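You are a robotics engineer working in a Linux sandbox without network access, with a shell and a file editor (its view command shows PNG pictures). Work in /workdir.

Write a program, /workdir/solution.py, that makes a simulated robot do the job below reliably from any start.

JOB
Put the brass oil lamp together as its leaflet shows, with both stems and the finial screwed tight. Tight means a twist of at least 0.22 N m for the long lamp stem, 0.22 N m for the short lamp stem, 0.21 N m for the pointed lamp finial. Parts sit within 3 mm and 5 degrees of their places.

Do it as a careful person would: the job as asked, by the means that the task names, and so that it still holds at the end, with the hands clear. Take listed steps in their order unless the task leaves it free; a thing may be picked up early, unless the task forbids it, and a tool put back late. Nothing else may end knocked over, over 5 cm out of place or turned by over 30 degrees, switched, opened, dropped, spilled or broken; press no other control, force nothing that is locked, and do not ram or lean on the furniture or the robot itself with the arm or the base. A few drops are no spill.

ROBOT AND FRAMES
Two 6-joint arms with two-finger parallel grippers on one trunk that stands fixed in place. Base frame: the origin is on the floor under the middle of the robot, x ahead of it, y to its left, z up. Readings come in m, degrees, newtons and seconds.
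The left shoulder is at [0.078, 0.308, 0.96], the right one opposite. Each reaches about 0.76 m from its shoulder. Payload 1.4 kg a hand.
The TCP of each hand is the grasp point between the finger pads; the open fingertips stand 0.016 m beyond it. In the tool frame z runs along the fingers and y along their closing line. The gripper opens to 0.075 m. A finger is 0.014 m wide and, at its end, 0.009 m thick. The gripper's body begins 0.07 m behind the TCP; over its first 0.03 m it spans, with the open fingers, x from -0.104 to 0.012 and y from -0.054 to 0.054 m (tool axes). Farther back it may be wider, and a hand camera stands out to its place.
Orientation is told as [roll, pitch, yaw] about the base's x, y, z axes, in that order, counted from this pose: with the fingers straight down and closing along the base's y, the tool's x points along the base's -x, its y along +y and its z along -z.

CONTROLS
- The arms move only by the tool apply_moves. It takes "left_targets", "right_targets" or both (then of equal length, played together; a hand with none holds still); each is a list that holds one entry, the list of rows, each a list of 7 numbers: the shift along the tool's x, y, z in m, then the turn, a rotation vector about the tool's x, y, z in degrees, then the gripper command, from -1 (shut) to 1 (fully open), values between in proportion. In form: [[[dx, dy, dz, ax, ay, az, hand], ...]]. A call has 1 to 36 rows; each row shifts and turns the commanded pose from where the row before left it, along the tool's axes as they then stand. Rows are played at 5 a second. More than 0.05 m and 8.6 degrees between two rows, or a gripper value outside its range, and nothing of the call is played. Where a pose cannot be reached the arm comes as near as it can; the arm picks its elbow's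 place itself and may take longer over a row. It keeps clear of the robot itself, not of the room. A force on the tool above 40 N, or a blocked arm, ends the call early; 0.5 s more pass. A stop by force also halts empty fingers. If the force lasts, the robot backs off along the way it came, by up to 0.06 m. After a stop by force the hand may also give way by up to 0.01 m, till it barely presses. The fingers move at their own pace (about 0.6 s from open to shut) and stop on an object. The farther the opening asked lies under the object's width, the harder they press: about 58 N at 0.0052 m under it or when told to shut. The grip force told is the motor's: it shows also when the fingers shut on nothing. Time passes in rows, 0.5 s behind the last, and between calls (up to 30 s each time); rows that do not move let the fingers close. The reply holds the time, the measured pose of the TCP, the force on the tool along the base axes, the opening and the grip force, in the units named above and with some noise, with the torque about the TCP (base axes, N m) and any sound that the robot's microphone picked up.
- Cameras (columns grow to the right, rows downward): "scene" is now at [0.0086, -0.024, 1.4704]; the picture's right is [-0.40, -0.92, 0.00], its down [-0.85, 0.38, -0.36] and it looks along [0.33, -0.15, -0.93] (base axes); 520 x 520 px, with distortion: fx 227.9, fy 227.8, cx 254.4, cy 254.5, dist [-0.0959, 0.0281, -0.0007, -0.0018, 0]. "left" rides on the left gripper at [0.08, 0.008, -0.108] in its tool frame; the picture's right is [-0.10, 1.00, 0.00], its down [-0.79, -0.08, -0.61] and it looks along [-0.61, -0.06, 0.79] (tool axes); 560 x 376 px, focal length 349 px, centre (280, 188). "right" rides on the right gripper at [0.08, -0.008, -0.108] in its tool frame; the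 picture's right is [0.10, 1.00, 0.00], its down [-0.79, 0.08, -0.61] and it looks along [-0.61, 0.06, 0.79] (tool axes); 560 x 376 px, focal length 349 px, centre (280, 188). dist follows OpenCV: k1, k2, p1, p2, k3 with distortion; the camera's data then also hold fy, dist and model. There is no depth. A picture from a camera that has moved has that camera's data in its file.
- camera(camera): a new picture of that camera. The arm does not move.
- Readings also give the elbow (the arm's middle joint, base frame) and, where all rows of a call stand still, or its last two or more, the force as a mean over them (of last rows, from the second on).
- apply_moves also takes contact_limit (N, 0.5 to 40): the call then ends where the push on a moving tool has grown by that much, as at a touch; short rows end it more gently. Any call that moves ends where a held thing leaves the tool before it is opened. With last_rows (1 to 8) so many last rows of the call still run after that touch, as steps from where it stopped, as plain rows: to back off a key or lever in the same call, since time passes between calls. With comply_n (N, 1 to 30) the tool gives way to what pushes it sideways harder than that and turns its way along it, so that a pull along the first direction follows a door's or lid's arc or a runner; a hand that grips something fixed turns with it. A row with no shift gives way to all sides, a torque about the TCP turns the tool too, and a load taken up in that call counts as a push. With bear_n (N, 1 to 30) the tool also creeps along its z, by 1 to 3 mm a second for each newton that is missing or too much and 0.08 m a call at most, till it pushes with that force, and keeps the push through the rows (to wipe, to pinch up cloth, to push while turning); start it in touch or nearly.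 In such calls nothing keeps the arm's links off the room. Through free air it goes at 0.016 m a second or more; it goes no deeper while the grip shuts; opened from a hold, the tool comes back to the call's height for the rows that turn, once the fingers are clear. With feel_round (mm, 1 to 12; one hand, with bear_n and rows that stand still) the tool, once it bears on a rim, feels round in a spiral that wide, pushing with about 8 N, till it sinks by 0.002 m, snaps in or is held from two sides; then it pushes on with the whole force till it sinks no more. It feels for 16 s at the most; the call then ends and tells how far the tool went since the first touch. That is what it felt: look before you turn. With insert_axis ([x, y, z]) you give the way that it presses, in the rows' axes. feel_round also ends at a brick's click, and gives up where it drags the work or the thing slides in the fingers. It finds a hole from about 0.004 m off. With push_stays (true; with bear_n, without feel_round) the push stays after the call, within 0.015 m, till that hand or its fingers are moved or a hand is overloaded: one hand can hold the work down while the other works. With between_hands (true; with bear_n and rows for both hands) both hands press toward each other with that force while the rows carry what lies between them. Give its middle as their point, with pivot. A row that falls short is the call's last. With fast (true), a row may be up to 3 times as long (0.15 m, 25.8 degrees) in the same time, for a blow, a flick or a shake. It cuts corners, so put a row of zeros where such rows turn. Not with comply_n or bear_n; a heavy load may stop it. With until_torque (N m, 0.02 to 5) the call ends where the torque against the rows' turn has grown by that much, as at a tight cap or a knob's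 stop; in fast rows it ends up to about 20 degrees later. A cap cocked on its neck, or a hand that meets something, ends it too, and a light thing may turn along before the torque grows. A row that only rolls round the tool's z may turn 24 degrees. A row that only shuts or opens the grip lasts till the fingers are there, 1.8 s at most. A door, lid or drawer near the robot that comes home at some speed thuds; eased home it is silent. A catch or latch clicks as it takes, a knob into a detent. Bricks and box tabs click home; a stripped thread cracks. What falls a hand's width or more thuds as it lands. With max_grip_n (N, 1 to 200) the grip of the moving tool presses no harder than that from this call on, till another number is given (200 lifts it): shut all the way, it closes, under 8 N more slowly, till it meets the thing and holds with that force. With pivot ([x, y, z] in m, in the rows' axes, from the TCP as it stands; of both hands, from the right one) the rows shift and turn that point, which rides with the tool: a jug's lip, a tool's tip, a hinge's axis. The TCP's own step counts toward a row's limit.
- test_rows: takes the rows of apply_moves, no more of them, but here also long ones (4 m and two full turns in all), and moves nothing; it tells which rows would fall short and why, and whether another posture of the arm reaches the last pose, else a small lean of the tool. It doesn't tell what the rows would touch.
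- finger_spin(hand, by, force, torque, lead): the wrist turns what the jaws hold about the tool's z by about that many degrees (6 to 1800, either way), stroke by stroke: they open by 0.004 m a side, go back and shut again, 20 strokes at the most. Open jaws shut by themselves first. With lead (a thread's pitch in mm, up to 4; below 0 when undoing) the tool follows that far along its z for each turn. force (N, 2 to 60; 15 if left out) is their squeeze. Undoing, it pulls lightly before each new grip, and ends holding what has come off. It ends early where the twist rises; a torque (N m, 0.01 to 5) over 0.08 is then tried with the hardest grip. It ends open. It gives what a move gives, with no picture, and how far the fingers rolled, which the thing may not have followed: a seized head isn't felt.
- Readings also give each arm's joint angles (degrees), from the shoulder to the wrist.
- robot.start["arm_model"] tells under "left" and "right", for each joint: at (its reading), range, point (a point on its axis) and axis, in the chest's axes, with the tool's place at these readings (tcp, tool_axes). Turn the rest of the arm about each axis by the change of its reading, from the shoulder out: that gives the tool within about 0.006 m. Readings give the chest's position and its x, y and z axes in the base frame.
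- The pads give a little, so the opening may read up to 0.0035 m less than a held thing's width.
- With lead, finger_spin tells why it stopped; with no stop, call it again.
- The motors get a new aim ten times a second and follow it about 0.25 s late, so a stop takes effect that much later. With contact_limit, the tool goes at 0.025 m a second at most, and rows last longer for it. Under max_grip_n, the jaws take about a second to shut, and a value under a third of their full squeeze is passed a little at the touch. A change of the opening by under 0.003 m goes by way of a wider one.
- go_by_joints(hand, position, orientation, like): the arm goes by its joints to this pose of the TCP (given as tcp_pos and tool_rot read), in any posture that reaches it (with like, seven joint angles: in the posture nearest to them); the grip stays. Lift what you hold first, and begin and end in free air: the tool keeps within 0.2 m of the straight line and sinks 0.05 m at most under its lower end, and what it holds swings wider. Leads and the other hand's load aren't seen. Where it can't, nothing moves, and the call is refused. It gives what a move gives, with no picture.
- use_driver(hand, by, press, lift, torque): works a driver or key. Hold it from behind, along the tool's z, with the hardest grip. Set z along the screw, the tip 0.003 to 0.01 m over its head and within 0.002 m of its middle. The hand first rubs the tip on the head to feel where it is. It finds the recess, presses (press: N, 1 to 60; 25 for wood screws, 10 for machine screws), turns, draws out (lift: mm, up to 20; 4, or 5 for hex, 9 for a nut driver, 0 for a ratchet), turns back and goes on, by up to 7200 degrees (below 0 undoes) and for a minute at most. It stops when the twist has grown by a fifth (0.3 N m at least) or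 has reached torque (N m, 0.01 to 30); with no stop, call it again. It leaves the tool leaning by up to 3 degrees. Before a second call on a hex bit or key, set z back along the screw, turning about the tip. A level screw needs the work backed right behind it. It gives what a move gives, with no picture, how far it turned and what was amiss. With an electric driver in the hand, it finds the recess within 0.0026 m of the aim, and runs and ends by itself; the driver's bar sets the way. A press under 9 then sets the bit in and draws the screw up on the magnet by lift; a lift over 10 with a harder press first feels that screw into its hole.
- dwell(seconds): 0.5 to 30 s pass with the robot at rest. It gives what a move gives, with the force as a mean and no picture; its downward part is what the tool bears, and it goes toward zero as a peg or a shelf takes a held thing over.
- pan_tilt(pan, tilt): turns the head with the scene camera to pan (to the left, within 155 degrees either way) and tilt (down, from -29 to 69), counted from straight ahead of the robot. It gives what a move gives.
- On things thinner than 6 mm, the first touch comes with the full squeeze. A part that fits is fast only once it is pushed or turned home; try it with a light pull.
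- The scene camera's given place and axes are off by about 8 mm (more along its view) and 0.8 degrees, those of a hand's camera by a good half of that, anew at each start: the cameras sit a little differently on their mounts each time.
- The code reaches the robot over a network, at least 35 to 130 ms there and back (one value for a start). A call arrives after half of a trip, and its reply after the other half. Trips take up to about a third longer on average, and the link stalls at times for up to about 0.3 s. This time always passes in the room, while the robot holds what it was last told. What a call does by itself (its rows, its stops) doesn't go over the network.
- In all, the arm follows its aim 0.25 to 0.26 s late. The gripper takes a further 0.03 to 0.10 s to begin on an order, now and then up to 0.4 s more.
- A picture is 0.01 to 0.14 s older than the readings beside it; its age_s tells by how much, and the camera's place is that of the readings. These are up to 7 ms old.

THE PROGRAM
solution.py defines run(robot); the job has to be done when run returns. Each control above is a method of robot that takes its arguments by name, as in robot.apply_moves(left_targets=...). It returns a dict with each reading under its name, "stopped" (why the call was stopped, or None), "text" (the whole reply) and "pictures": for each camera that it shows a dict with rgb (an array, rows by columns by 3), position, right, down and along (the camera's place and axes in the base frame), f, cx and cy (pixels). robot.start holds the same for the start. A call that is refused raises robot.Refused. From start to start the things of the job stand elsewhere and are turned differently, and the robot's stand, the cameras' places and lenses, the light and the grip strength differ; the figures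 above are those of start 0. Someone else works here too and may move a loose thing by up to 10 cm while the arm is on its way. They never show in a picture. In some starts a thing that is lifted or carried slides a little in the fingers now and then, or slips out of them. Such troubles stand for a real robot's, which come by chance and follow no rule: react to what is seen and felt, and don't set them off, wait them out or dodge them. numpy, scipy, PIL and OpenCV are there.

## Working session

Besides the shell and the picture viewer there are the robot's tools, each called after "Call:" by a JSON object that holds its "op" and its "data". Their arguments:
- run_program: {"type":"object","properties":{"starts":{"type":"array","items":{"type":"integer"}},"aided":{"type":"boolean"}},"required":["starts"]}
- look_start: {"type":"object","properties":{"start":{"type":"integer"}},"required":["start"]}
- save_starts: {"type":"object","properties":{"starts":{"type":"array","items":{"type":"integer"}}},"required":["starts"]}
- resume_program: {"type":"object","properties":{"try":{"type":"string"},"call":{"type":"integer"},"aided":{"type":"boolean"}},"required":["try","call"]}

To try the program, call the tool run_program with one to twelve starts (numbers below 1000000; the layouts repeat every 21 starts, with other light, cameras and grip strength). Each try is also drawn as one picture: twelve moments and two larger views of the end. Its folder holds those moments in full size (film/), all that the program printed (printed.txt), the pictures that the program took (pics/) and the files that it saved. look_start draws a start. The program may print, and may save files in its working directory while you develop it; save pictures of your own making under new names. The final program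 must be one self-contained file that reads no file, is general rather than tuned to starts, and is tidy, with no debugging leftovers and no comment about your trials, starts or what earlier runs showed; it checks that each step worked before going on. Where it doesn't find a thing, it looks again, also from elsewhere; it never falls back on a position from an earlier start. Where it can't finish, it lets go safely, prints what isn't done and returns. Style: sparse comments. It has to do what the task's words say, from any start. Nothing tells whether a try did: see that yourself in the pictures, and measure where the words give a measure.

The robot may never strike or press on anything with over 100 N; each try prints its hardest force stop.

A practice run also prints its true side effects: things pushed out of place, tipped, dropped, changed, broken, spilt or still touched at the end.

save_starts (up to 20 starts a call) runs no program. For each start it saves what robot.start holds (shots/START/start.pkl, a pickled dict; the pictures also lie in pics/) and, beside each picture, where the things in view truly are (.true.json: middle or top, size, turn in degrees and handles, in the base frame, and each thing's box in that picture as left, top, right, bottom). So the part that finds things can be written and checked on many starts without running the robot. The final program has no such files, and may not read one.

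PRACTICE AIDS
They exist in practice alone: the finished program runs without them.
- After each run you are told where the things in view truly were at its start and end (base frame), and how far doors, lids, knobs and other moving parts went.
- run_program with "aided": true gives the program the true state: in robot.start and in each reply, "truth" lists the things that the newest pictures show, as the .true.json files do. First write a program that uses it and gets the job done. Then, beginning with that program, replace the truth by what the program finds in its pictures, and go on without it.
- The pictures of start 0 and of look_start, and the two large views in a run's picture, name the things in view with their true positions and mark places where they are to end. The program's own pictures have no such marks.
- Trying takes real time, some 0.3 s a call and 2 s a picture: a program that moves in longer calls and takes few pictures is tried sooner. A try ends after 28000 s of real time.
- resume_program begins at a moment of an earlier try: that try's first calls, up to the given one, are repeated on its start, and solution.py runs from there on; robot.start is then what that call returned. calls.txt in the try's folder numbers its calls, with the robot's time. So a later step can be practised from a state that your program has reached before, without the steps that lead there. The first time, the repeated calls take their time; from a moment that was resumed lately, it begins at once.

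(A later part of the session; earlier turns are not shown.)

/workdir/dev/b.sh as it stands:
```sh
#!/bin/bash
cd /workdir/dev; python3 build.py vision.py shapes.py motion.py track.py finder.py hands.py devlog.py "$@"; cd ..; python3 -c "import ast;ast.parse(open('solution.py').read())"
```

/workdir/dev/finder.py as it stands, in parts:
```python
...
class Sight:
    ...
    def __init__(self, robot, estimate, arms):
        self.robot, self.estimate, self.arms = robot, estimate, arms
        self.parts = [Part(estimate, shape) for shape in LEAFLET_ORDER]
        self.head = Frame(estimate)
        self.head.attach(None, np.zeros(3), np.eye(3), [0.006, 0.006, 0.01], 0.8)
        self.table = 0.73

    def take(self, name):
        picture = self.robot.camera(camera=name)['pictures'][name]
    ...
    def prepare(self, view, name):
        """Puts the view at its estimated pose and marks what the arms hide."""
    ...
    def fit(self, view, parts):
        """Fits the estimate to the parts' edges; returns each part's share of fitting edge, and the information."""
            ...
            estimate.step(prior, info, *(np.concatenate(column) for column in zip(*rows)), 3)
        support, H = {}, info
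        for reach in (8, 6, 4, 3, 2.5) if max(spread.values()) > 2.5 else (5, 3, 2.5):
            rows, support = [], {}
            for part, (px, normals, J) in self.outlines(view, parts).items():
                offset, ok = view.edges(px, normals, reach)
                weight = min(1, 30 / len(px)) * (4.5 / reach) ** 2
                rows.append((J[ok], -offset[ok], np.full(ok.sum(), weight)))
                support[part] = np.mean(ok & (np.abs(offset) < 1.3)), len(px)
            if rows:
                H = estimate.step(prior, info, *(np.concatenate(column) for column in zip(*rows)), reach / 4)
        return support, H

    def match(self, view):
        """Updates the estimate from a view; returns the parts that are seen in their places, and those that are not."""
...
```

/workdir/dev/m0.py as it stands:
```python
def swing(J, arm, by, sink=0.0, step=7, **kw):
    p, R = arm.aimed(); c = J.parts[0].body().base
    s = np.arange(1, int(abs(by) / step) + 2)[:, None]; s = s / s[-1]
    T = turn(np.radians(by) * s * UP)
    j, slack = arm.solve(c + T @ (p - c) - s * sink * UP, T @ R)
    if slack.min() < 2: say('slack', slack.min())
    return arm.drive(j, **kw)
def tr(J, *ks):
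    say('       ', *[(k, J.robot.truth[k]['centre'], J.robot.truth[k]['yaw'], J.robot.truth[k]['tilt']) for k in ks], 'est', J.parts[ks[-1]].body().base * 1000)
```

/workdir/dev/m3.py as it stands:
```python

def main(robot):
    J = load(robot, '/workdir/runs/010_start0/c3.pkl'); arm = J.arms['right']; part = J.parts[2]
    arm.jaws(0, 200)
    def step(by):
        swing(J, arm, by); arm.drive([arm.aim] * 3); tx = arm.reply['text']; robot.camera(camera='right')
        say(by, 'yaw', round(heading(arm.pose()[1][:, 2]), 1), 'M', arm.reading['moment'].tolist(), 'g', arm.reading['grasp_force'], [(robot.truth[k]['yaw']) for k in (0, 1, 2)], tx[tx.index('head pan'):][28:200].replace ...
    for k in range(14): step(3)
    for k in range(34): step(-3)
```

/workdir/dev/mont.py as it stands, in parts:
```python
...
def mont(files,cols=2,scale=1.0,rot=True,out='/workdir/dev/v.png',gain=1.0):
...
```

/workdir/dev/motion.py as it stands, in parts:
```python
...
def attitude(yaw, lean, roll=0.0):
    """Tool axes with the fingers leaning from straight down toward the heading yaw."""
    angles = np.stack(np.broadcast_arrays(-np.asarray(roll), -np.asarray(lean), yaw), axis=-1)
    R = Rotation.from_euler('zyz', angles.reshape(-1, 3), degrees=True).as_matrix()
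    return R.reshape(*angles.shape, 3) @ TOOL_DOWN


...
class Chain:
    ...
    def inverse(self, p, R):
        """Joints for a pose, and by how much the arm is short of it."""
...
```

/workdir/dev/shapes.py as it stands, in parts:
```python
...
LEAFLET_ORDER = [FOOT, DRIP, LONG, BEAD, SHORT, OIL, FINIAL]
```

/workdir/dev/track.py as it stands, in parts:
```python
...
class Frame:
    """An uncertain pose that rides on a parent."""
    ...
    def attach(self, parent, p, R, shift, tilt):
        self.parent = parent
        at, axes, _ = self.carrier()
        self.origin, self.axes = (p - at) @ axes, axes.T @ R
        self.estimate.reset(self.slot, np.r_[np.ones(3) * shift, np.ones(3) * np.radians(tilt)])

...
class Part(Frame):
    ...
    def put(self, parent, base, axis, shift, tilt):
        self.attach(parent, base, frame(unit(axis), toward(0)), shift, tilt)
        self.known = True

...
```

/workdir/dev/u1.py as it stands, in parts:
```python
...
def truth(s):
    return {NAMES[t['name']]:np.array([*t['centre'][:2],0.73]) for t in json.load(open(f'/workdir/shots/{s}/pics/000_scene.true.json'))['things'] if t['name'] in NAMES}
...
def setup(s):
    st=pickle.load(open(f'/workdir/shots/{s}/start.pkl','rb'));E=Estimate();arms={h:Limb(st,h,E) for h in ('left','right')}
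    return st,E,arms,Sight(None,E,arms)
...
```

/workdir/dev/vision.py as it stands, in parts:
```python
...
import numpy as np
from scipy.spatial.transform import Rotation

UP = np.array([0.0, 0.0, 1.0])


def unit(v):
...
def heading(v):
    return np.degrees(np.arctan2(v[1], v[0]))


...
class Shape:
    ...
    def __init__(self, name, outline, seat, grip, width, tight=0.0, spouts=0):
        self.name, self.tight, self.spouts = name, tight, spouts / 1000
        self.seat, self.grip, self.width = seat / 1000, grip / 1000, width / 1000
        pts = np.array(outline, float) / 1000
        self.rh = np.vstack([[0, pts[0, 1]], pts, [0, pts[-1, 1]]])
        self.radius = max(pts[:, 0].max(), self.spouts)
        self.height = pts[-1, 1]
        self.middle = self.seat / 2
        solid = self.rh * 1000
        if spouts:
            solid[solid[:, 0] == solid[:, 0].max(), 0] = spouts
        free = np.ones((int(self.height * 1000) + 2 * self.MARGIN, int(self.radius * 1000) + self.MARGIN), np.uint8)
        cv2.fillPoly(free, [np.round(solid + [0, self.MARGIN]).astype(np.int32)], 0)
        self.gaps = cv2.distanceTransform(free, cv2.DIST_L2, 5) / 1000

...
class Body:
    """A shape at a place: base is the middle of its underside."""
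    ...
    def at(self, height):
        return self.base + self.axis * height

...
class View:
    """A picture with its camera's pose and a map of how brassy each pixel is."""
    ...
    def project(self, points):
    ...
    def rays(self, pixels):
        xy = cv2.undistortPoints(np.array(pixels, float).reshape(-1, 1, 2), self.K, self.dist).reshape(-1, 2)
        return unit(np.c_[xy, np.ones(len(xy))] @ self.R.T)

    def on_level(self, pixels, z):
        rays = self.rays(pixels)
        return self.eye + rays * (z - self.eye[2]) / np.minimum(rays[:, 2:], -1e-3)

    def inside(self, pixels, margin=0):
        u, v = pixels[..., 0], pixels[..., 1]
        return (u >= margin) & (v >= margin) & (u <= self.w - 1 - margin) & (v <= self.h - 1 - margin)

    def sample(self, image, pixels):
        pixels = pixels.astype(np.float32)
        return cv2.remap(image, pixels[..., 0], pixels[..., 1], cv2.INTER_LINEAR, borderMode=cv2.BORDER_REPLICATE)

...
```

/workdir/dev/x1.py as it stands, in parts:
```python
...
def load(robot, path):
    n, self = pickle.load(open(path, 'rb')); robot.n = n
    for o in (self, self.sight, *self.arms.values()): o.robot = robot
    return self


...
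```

```bash
cd /workdir/dev; python3 - <<'E'
import pickle
C=pickle.load(open('../runs/011_start0/calls.pkl','rb'))
for c in C[2:110:15]: print(c[2].get('right_tcp_pos'),c[2].get('right_mean force'),c[2].get('right_force'))
E
sed -i 's/arm.drive(\[arm.aim\] \* 3)/arm.drive([arm.aim - arm.lead] * 3)/; s/for k in range(14): step(3)/for k in range(10): step(-3)\n    for k in range(10): step(3)/; s/for k in range(34): step(-3)/for k in range(14): step(-5)/' m3.py; ./b.sh x1.py m0.py m3.py
```

```text
[0.4308, -0.0987, 0.8821] [-4.28, 1.33, -0.99] [-3.9, 1.6, -1.0]
[0.4411, -0.1001, 0.8848] [-11.69, -5.25, -15.63] [-10.5, -5.3, -16.5]
[0.4651, -0.0761, 0.8989] [-1.54, -1.03, -22.77] [1.6, 0.6, -21.7]
[0.4791, -0.0643, 0.9122] [-5.68, -0.87, -25.93] [-3.7, -0.6, -24.9]
[0.4958, -0.0722, 0.924] [-1.21, -0.05, -26.59] [-0.6, 0.2, -26.8]
[0.513, -0.0839, 0.9433] [-6.28, -0.61, -27.43] [-3.3, -0.9, -26.7]
[0.5259, -0.1012, 0.9616] [-0.65, -0.17, -27.3] [0.6, 0.7, -27.4]
[0.5329, -0.1219, 0.9804] [2.58, 0.51, -24.95] [5.3, 1.5, -24.0]
```

Call:
{"op": "resume_program", "data": {"try": "010_start0", "call": 196, "aided": true}}

```text
start 0: the program ran to its end; ended at 382 s after 103 calls; force stops 0; side effects: bl long is still touched; picture: runs/012_start0/film.png
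truly, at the start (base frame, m): lamp foot middle [0.428, -0.098, 0.773], turned -47.0 degrees; round drip dish middle [0.667, -0.116, 0.744], turned -44.0 degrees; ribbed lamp bead middle [0.567, 0.025, 0.745], turned 0.0 degrees; spouted oil dish middle [0.574, -0.291, 0.745], turned -67.0 degrees; long lamp stem middle [0.349, 0.032, 0.79], turned 133.0 degrees; short lamp stem middle [0.3, -0.039, 0.777], turned -137.0 degrees; pointed lamp finial middle [0.468, -0.249, 0.762], turned 125.0 degrees; red sweet box tuck flap middle [0.271, 0.49, 0.731], turned to -0.0 degrees (shut 90.0, open 0.0); red sweet box lid middle [0.21, 0.429, 0.731], turned to -0.0 degrees (shut 90.0, open 0.0); red sweet box right lid wing middle [0.285, 0.354, 0.731], turned to 0.0 degrees (shut 90.0, open 0.0); red sweet box back wall middle [0.146, 0.365, 0.731], turned to -0.0 degrees (shut 90.0, open 0.0); red sweet box right back ear middle [0.227, 0.282, 0.731], turned to 0.0 degrees (shut 90.0, open 0.0); red sweet box right outer wall middle [0.17, 0.211, 0.731], turned to -0.0 degrees (shut 90.0, open 0.0); red sweet box right wall top middle [0.196, 0.186, 0.731], turned to 0.0 degrees (shut 90.0, open 0.0); red sweet box right inner wall middle [0.221, 0.161, 0.731], turned to 0.0 degrees (shut 90.0, open 0.0); red sweet box left inner wall middle [-0.058, 0.44, 0.731], turned to 0.0 degrees (shut 90.0, open 0.0)
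truly, at the end (base frame, m): lamp foot middle [0.421, -0.097, 0.773], turned -91.0 degrees; round drip dish middle [0.421, -0.097, 0.79], turned -76.0 degrees; ribbed lamp bead middle [0.567, 0.025, 0.745], turned 0.0 degrees; spouted oil dish middle [0.574, -0.291, 0.745], turned -67.0 degrees; long lamp stem middle [0.421, -0.097, 0.864], turned 167.0 degrees; short lamp stem middle [0.3, -0.039, 0.777], turned -137.0 degrees; pointed lamp finial middle [0.468, -0.249, 0.762], turned 125.0 degrees; red sweet box tuck flap middle [0.271, 0.49, 0.731], turned to -0.0 degrees (shut 90.0, open 0.0); red sweet box lid middle [0.21, 0.429, 0.731], turned to -0.0 degrees (shut 90.0, open 0.0); red sweet box back wall middle [0.146, 0.365, 0.731], turned to -0.0 degrees (shut 90.0, open 0.0); red sweet box right lid wing middle [0.285, 0.354, 0.731], turned to 0.0 degrees (shut 90.0, open 0.0); leaflet middle [0.682, 0.131, 0.863], turned -46.0 degrees; red sweet box right back ear middle [0.227, 0.282, 0.731], turned to 0.0 degrees (shut 90.0, open 0.0); red sweet box right inner wall middle [0.221, 0.161, 0.731], turned to 0.0 degrees (shut 90.0, open 0.0); red sweet box left inner wall middle [-0.058, 0.44, 0.731], turned to 0.0 degrees (shut 90.0, open 0.0); leaflet middle [0.024, 0.809, 0.863], turned -45.0 degrees
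truly, parts that move: red sweet box tuck flap turns from 90 (shut) to 0 (open) degrees: -0 at the start, -0 to -0 on the way, -0 at the end; red sweet box lid turns from 90 (shut) to 0 (open) degrees: -0 at the start, -0 to -0 on the way, -0 at the end; red sweet box right lid wing turns from 90 (shut) to 0 (open) degrees: 0 at the start, 0 to 0 on the way, 0 at the end; red sweet box back wall turns from 90 (shut) to 0 (open) degrees: -0 at the start, -0 to -0 on the way, -0 at the end; red sweet box right back ear turns from 90 (shut) to 0 (open) degrees: 0 at the start, 0 to 0 on the way, 0 at the end; red sweet box right outer wall turns from 90 (shut) to 0 (open) degrees: -0 at the start, -0 to -0 on the way, -0 at the end; red sweet box right wall top turns from 90 (shut) to 0 (open) degrees: 0 at the start, 0 to 0 on the way, 0 at the end; red sweet box right inner wall turns from 90 (shut) to 0 (open) degrees: 0 at the start, 0 to 0 on the way, 0 at the end
```

```bash
cd /workdir/runs/; cd $(ls -d 0*|tail -1); grep -v "look right" log.txt | cut -c1-200
```

```text
-3 yaw 77.9 M [0.14, -0.01, 0.37] g 57.0 [-47.0, -32.0, -137.0] ]
-3 yaw 75.6 M [0.12, -0.04, 0.5] g 57.1 [-47.0, -32.0, -138.0] ]
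-3 yaw 72.6 M [0.05, -0.05, 0.57] g 56.0 [-47.0, -32.0, -140.0] ]
-3 yaw 69.7 M [0.11, 0.04, 0.68] g 56.5 [-47.0, -32.0, -142.0] ]
-3 yaw 66.8 M [0.08, 0.07, 0.77] g 56.9 [-47.0, -32.0, -143.0] ]
-3 yaw 64.1 M [0.14, 0.04, 0.84] g 57.2 [-48.0, -33.0, -146.0] ]
-3 yaw 61.6 M [0.13, 0.06, 0.87] g 56.9 [-48.0, -34.0, -147.0] ]
-3 yaw 58.2 M [0.0, 0.0, 0.89] g 57.5 [-50.0, -35.0, -150.0] ]
-3 yaw 55.7 M [-0.02, 0.02, 0.87] g 56.8 [-52.0, -37.0, -152.0] ]
-3 yaw 52.9 M [0.04, 0.02, 0.94] g 56.9 [-54.0, -39.0, -155.0] ]
3 yaw 53.1 M [-0.18, -0.35, 0.22] g 56.8 [-54.0, -39.0, -155.0] ]
3 yaw 55.2 M [-0.37, -0.44, -0.15] g 56.7 [-54.0, -39.0, -155.0] ]
3 yaw 57.3 M [-0.13, -0.22, -0.36] g 56.3 [-54.0, -39.0, -155.0] ]
3 yaw 60.7 M [-0.22, -0.09, -0.46] g 56.5 [-53.0, -39.0, -154.0] ]
3 yaw 63.4 M [-0.13, 0.0, -0.55] g 56.9 [-52.0, -38.0, -153.0] ]
3 yaw 66.3 M [-0.19, -0.08, -0.64] g 55.9 [-51.0, -36.0, -152.0] ]
3 yaw 68.7 M [-0.1, 0.24, -0.58] g 56.7 [-49.0, -35.0, -150.0] ]
3 yaw 71.4 M [-0.28, 0.12, -0.69] g 56.8 [-48.0, -33.0, -148.0] ]
3 yaw 74.9 M [-0.25, 0.17, -0.7] g 57.2 [-45.0, -30.0, -145.0] ]
3 yaw 78.1 M [-0.21, 0.16, -0.64] g 57.1 [-43.0, -28.0, -143.0] ]
-5 yaw 75.9 M [0.01, 0.17, 0.08] g 57.5 [-43.0, -28.0, -143.0] ]
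-5 yaw 71.6 M [0.09, -0.04, 0.41] g 57.0 [-43.0, -28.0, -143.0] ]
-5 yaw 67.2 M [0.03, 0.01, 0.77] g 56.9 [-44.0, -29.0, -144.0] ]
-5 yaw 62.1 M [0.02, 0.01, 0.76] g 57.4 [-47.0, -32.0, -147.0] ]
-5 yaw 57.0 M [0.0, 0.02, 0.77] g 57.4 [-51.0, -36.0, -151.0] ]
-5 yaw 51.8 M [0.02, 0.09, 0.75] g 57.1 [-55.0, -41.0, -156.0] ]
-5 yaw 46.9 M [0.02, -0.09, 0.76] g 57.1 [-60.0, -45.0, -161.0] ]
-5 yaw 42.2 M [0.01, 0.06, 0.88] g 57.4 [-64.0, -49.0, -165.0] ]
-5 yaw 37.6 M [0.04, -0.03, 0.94] g 57.8 [-68.0, -53.0, -170.0] ]
-5 yaw 32.1 M [-0.1, 0.05, 0.79] g 57.7 [-73.0, -58.0, -175.0] ]
-5 yaw 27.4 M [-0.07, 0.16, 0.83] g 57.1 [-77.0, -62.0, -179.0] ]
-5 yaw 22.0 M [-0.13, -0.1, 0.72] g 57.6 [-82.0, -67.0, 176.0] ]
-5 yaw 16.8 M [0.0, 0.2, 0.82] g 57.9 [-87.0, -72.0, 171.0] ]
-5 yaw 11.9 M [-0.12, -0.05, 0.73] g 57.9 [-91.0, -76.0, 167.0] ]
```

```bash
cd /workdir/dev; python3 - <<'E'
t=open('finder.py').read()
t=t.replace('''        self.table = 0.73

''','''        self.top = Frame(estimate)
        self.on_table = None

    @property
    def table(self):
        return self.top.origin[2] + self.estimate.x[self.top.slot[2]]

''')
t=t.replace("support[part] = np.mean(ok & (np.abs(offset) < 1.3)), len(px)","support[part] = np.mean(ok * np.exp(-(offset / 1.4) ** 2)), len(px)")
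t+='''
    def stand(self, part, body, shift):
        """Takes a part to rest on the table."""
        upright = body.axis[2] > 0.999
        part.put(self.top, body.base, body.axis, [shift, shift, 1e-4] if upright else shift, 0.03 if upright else 12)

    def group(self, part, body):
        """The body together with all that is mounted on it."""
        riders = [other for other in self.parts if other.parent is part and other.known]
        return [body] + [Body(other.shape, body.at(other.origin[2]), body.axis) for other in riders]

    def lay(self, view, evidence, part, axis, box):
        """The place on the table within a box of the picture where a part explains the most brass, and how much."""
        shape = part.shape
        rise = -np.min(shape.rh[:, 1] * axis[2] - shape.rh[:, 0] * np.hypot(*axis[:2])) + shape.middle * axis[2]
        centre, reach = box[:2] + box[2:] / 2, box[2:] // 2 + 3
        if view.rays(centre)[0, 2] > -0.05:
            return 0, None
        for _ in range(3):
            middle = view.on_level(centre, self.table + rise)[0]
            mask = view.mask(self.group(part, Body(shape, middle - shape.middle * axis, axis)))
            x, y, w, h = cv2.boundingRect(mask)
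            if not w:
                return 0, None
            padded = cv2.copyMakeBorder(evidence, *[int(reach[1])] * 2, *[int(reach[0])] * 2, cv2.BORDER_CONSTANT)
            template = mask[y:y + h, x:x + w].astype(np.float32)
            gains = cv2.matchTemplate(padded[y:y + h + 2 * reach[1], x:x + w + 2 * reach[0]], template, cv2.TM_CCORR)
            _, gain, _, spot = cv2.minMaxLoc(gains)
            centre, reach = centre + spot - reach, np.array([3, 3])
        middle = view.on_level(centre, self.table + rise)[0]
        if gain < 0.3 * template.sum() or np.hypot(*middle[:2]) > 1.0:
            return 0, None
        return gain, Body(shape, middle - shape.middle * axis, axis)

    def candidates(self, view, parts, fallen):
        """Ways to explain brass that no known part explains, the best first."""
        cover = view.mask([part.body() for part in self.parts if part.known and self.root(part).known])
        evidence = (2 * view.brass - 1) * (cv2.dilate(cover, np.ones((3, 3), np.uint8)) + view.hidden == 0)
        solid = cv2.morphologyEx((evidence > 0).astype(np.uint8), cv2.MORPH_OPEN, np.ones((3, 3), np.uint8))
        _, _, boxes, centres = cv2.connectedComponentsWithStats(solid)
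        found = []
        for box, spot in zip(boxes[1:], view.on_level(centres, self.table + 0.02)[1:]):
            area = box[4] * (np.linalg.norm(spot - view.eye) / view.f) ** 2
            if np.hypot(*spot[:2]) > 1.1 or (self.on_table and self.on_table(spot) < -0.1):
                continue
            for part in parts:
                if area > 0.25 * part.shape.radius ** 2 + 1e-4:
                    for axis in part.shape.rests if fallen else [UP]:
                        gain, body = self.lay(view, evidence, part, axis, box[:4])
                        if body and (not self.on_table or self.on_table(body.at(part.shape.middle)) > -0.012):
                            found.append((gain * (1 if axis[2] == 1 else 0.9), part, body))
        return sorted(found, key=lambda item: -item[0])

    @staticmethod
    def root(part):
        return part.parent if isinstance(part.parent, Part) else part

    def search(self, view, fallen=False):
        """Looks in a view for the parts whose places are not known."""
        for _ in self.parts:
            lost = [part for part in self.parts if not part.known]
            found = self.candidates(view, lost, fallen) if lost else []
            if not found:
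                break
            self.stand(found[0][1], found[0][2], 0.008)

    def first_sight(self, view):
        """Finds the table's height and extent and the parts on it, in a view from the head."""
        foot, dish = self.parts[:2]
        tries = []
        for height in np.arange(0.6, 0.91, 0.025):
            self.top.attach(None, height * UP, np.eye(3), [1e-5, 1e-5, 0.03], 0.001)
            foot.known = dish.known = False
            total = []
            for part in (dish, foot):
                for gain, _, body in self.candidates(view, [part], False)[:1]:
                    self.stand(part, body, 0.01)
                    total.append((gain, body.base))
            if len(total) == 2:
                tries.append((total[0][0] + total[1][0], height, total[0][1], total[1][1]))
        foot.known = dish.known = False
        if not tries:
            return False
        _, height, a, b = max(tries, key=lambda item: item[0])
        self.top.attach(None, height * UP, np.eye(3), [1e-5, 1e-5, 0.03], 0.001)
        prior, fits = self.estimate.x.copy(), []
        for spots in ((a, b), (b, a)):
            for part, spot in zip((foot, dish), spots):
                self.stand(part, Body(part.shape, spot), 0.03)
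            fits.append((sum(share for share, _ in self.fit(view, [foot, dish])[0].values()), spots))
            self.estimate.x = prior.copy()
        self.fits = [f[0] for f in fits], height
        for part, spot in zip((foot, dish), max(fits, key=lambda item: item[0])[1]):
            self.stand(part, Body(part.shape, spot), 0.03)
        if len(self.match(view)[0]) < 2:
            foot.known = dish.known = False
            return False
        self.map_table(view)
        self.search(view)
        return True

    def map_table(self, view):
        """Maps the free table top by the colour round the parts, and what stands at its far side."""
        ground = Plan.points(self.table)
        px = view.project(ground.reshape(-1, 3)).reshape(*ground.shape[:2], 2)
        colour = np.log(view.sample(cv2.GaussianBlur(view.rgb, (0, 0), 1.2), px) + 4)
        colour = np.dstack([colour[..., 1] - colour[..., 0], colour[..., 1] - colour[..., 2], colour.mean(axis=2)])
        gap = np.min([part.body().gap(ground) for part in self.parts if part.known], axis=0)
        off = colour - np.median(colour[(gap > 0.02) & (gap < 0.04)], axis=0)
        bare = (np.abs(off[..., 0] - 0.03) < 0.09) & (np.abs(off[..., 1]) < 0.16) & (np.abs(off[..., 2]) < 0.55)
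        bare &= view.inside(px, 2) & (ground[..., 0] > 0.15)
        top = cv2.morphologyEx((bare | (view.sample(view.brass, px) > 0.5)).astype(np.uint8), cv2.MORPH_CLOSE,
                               np.ones((5, 5), np.uint8))
        top = cv2.morphologyEx(top, cv2.MORPH_OPEN, np.ones((7, 7), np.uint8))
        labels = cv2.connectedComponents(top)[1]
        top = labels == np.bincount(labels[(gap < 0.03) & (top > 0)]).argmax()
        hull = cv2.convexHull(cv2.findNonZero(cv2.morphologyEx((top & bare).astype(np.uint8), cv2.MORPH_OPEN,
                                                               np.ones((3, 3), np.uint8))))
        hull = cv2.fillConvexPoly(np.zeros(top.shape, np.uint8), hull, 1) > 0
        top &= hull
        sector = np.round(heading(np.moveaxis(ground, -1, 0)) / 1.5).astype(int) + 120
        distance = np.hypot(ground[..., 0], ground[..., 1])
        seen, whole = (ndimage.maximum(distance * area, sector, np.arange(241)) for area in (top, hull))
        notch = ndimage.binary_dilation(whole - seen > 0.03, iterations=2) & (whole > 0)
        self.on_table = Plan(top)
        self.in_room = Plan(~(notch[sector] & (distance > seen[sector])))


class Plan:
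    """An area seen from above; called with points, it tells how far inside they lie."""

    CELL, CORNER, SIZE = 0.005, np.array([-0.3, -1.0]), np.array([290, 400])

    def __init__(self, area):
        self.depth = (ndimage.distance_transform_edt(area) - ndimage.distance_transform_edt(~area)) * self.CELL

    @classmethod
    def points(cls, z):
        xy = np.moveaxis(np.indices(cls.SIZE), 0, -1) * cls.CELL + cls.CORNER
        return np.dstack([xy, np.full(cls.SIZE, z)])

    def __call__(self, points):
        cell = np.clip(np.round((points[..., :2] - self.CORNER) / self.CELL).astype(int), 0, self.SIZE - 1)
        return self.depth[cell[..., 0], cell[..., 1]]
'''
open('finder.py','w').write(t)
t=open('vision.py').read()
t=t.replace("from scipy.spatial","from scipy import ndimage\nfrom scipy.spatial")
t=t.replace('''        self.middle = self.seat / 2
''','''        self.middle = self.seat / 2
        (r0, h0), (r1, h1) = self.rh[:-1].T, self.rh[1:].T
        self.mass = BRASS_DENSITY * np.pi / 3 * np.sum((r0 * r0 + r0 * r1 + r1 * r1) * (h1 - h0))
        self.rests = [UP]
''').replace("UP = np.array([0.0, 0.0, 1.0])\n","UP = np.array([0.0, 0.0, 1.0])\nBRASS_DENSITY = 8500\n")
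open('vision.py','w').write(t)
E
cat > u2.py <<'E'
from u1 import *
print([(s.name,round(s.mass,2)) for s in LEAFLET_ORDER])
ims=[]
def cases():
    for s in range(21): yield s,None
    for s in (0,3,10,20): yield s,pickle.load(open(f'../runs/006_start{s}/log.pkl','rb'))[0]['pictures']['scene']
for s,pic in cases():
    st,E,arms,S=setup(s);T=truth(s)
    if pic:
        for h in arms: arms[h].joints=arms[h].chain.inverse(np.array([0.2,0.5*(1 if h=='left' else -1),0.98]),attitude(50*(1 if h=='left' else -1),10))[0]
    t=time.time();v=S.prepare(View(pic or st['pictures']['scene']),'scene');ok=S.first_sight(v)
    if ok: S.match(v)
    print(s,ok,round(time.time()-t,1),round(S.table,3),np.round(S.fits[0],2) if hasattr(S,'fits') else '',[int(np.linalg.norm((p.body().base-T[k])[:2])*1000) if p.known else None for k,p in enumerate(S.parts)])
    if ok:
        g=Plan.points(S.table);px=v.project(g.reshape(-1,3)).reshape(290,400,2);im=np.clip(v.sample(v.rgb,px)[:,:,::-1]*1.4,0,255)
        im[np.abs(S.on_table.depth-0.005)<0.002]=(0,255,0);im[S.in_room.depth<0]+=(0,0,70)
        ims.append(np.clip(im[::-1,::-1][20:230,50:330],0,255).astype(np.uint8))
mont(ims,6,1.0,rot=False)
E
python3 u2.py
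```

```text
[('lamp foot', np.float64(2.5)), ('drip dish', np.float64(0.56)), ('long stem', np.float64(0.45)), ('bead', np.float64(0.42)), ('short stem', np.float64(0.33)), ('oil dish', np.float64(0.41)), ('finial', np.float64(0.22))]
0 True 2.8 0.741 [1.81 1.67] [14, 22, None, 159, 89, 18, 274]
1 True 1.7 0.728 [1.81 1.71] [24, 37, None, 200, 195, None, 111]
2 True 2.6 0.739 [1.76 1.63] [14, 20, None, 256, 251, 21, 142]
3 True 2.3 0.722 [1.74 1.55] [9, 15, 468, 11, 96, 9, 148]
4 True 2.0 0.727 [1.79 1.75] [4, 14, 4, 165, None, 11, 94]
5 True 2.8 0.71 [1.8  1.72] [4, 9, None, 346, 160, None, 147]
6 True 1.1 0.733 [1.8  1.76] [17, 19, None, None, 103, None, 17]
7 True 2.1 0.71 [1.82 1.7 ] [12, 19, 12, 14, 149, 14, 198]
8 True 2.3 0.733 [1.64 1.78] [13, 17, None, 249, 89, 15, 76]
9 True 1.8 0.735 [1.79 1.64] [12, 5, None, 9, None, 7, 170]
10 True 1.9 0.724 [1.81 1.67] [5, 6, 5, 3, 2, None, 362]
11 True 2.1 0.733 [1.74 1.64] [7, 9, 6, 5, 164, 4, 300]
12 True 2.1 0.745 [1.68 1.82] [5, 12, None, 11, 104, 10, 198]
13 True 1.7 0.743 [1.8  1.69] [13, 19, None, 271, 158, None, 211]
14 True 2.1 0.722 [1.79 1.69] [11, 22, None, 260, 104, 16, 131]
15 True 1.4 0.711 [1.82 1.66] [15, 23, None, 16, None, 20, 17]
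16 True 1.9 0.733 [1.82 1.69] [6, 1, None, 5, 127, 3, 267]
17 True 2.0 0.751 [1.75 1.61] [0, 4, None, 6, 290, 5, 321]
18 True 1.5 0.713 [1.81 1.8 ] [21, 16, 17, 177, 18, None, 151]
19 True 2.2 0.732 [1.84 1.75] [2, 8, None, 2, 89, 14, 450]
20 True 2.2 0.728 [1.74 1.76] [246, 246, 9, 10, None, 6, 148]
0 True 2.3 0.746 [1.79 1.66] [14, 22, None, 159, 90, 17, 274]
3 True 2.5 0.72 [1.74 1.56] [8, 13, 5, 8, 7, 7, 250]
10 True 2.0 0.724 [1.82 1.67] [5, 9, 8, 4, 348, 12, 100]
20 True 2.8 0.747 [1.75 1.56] [10, 11, 10, 10, None, 17, 146]
```

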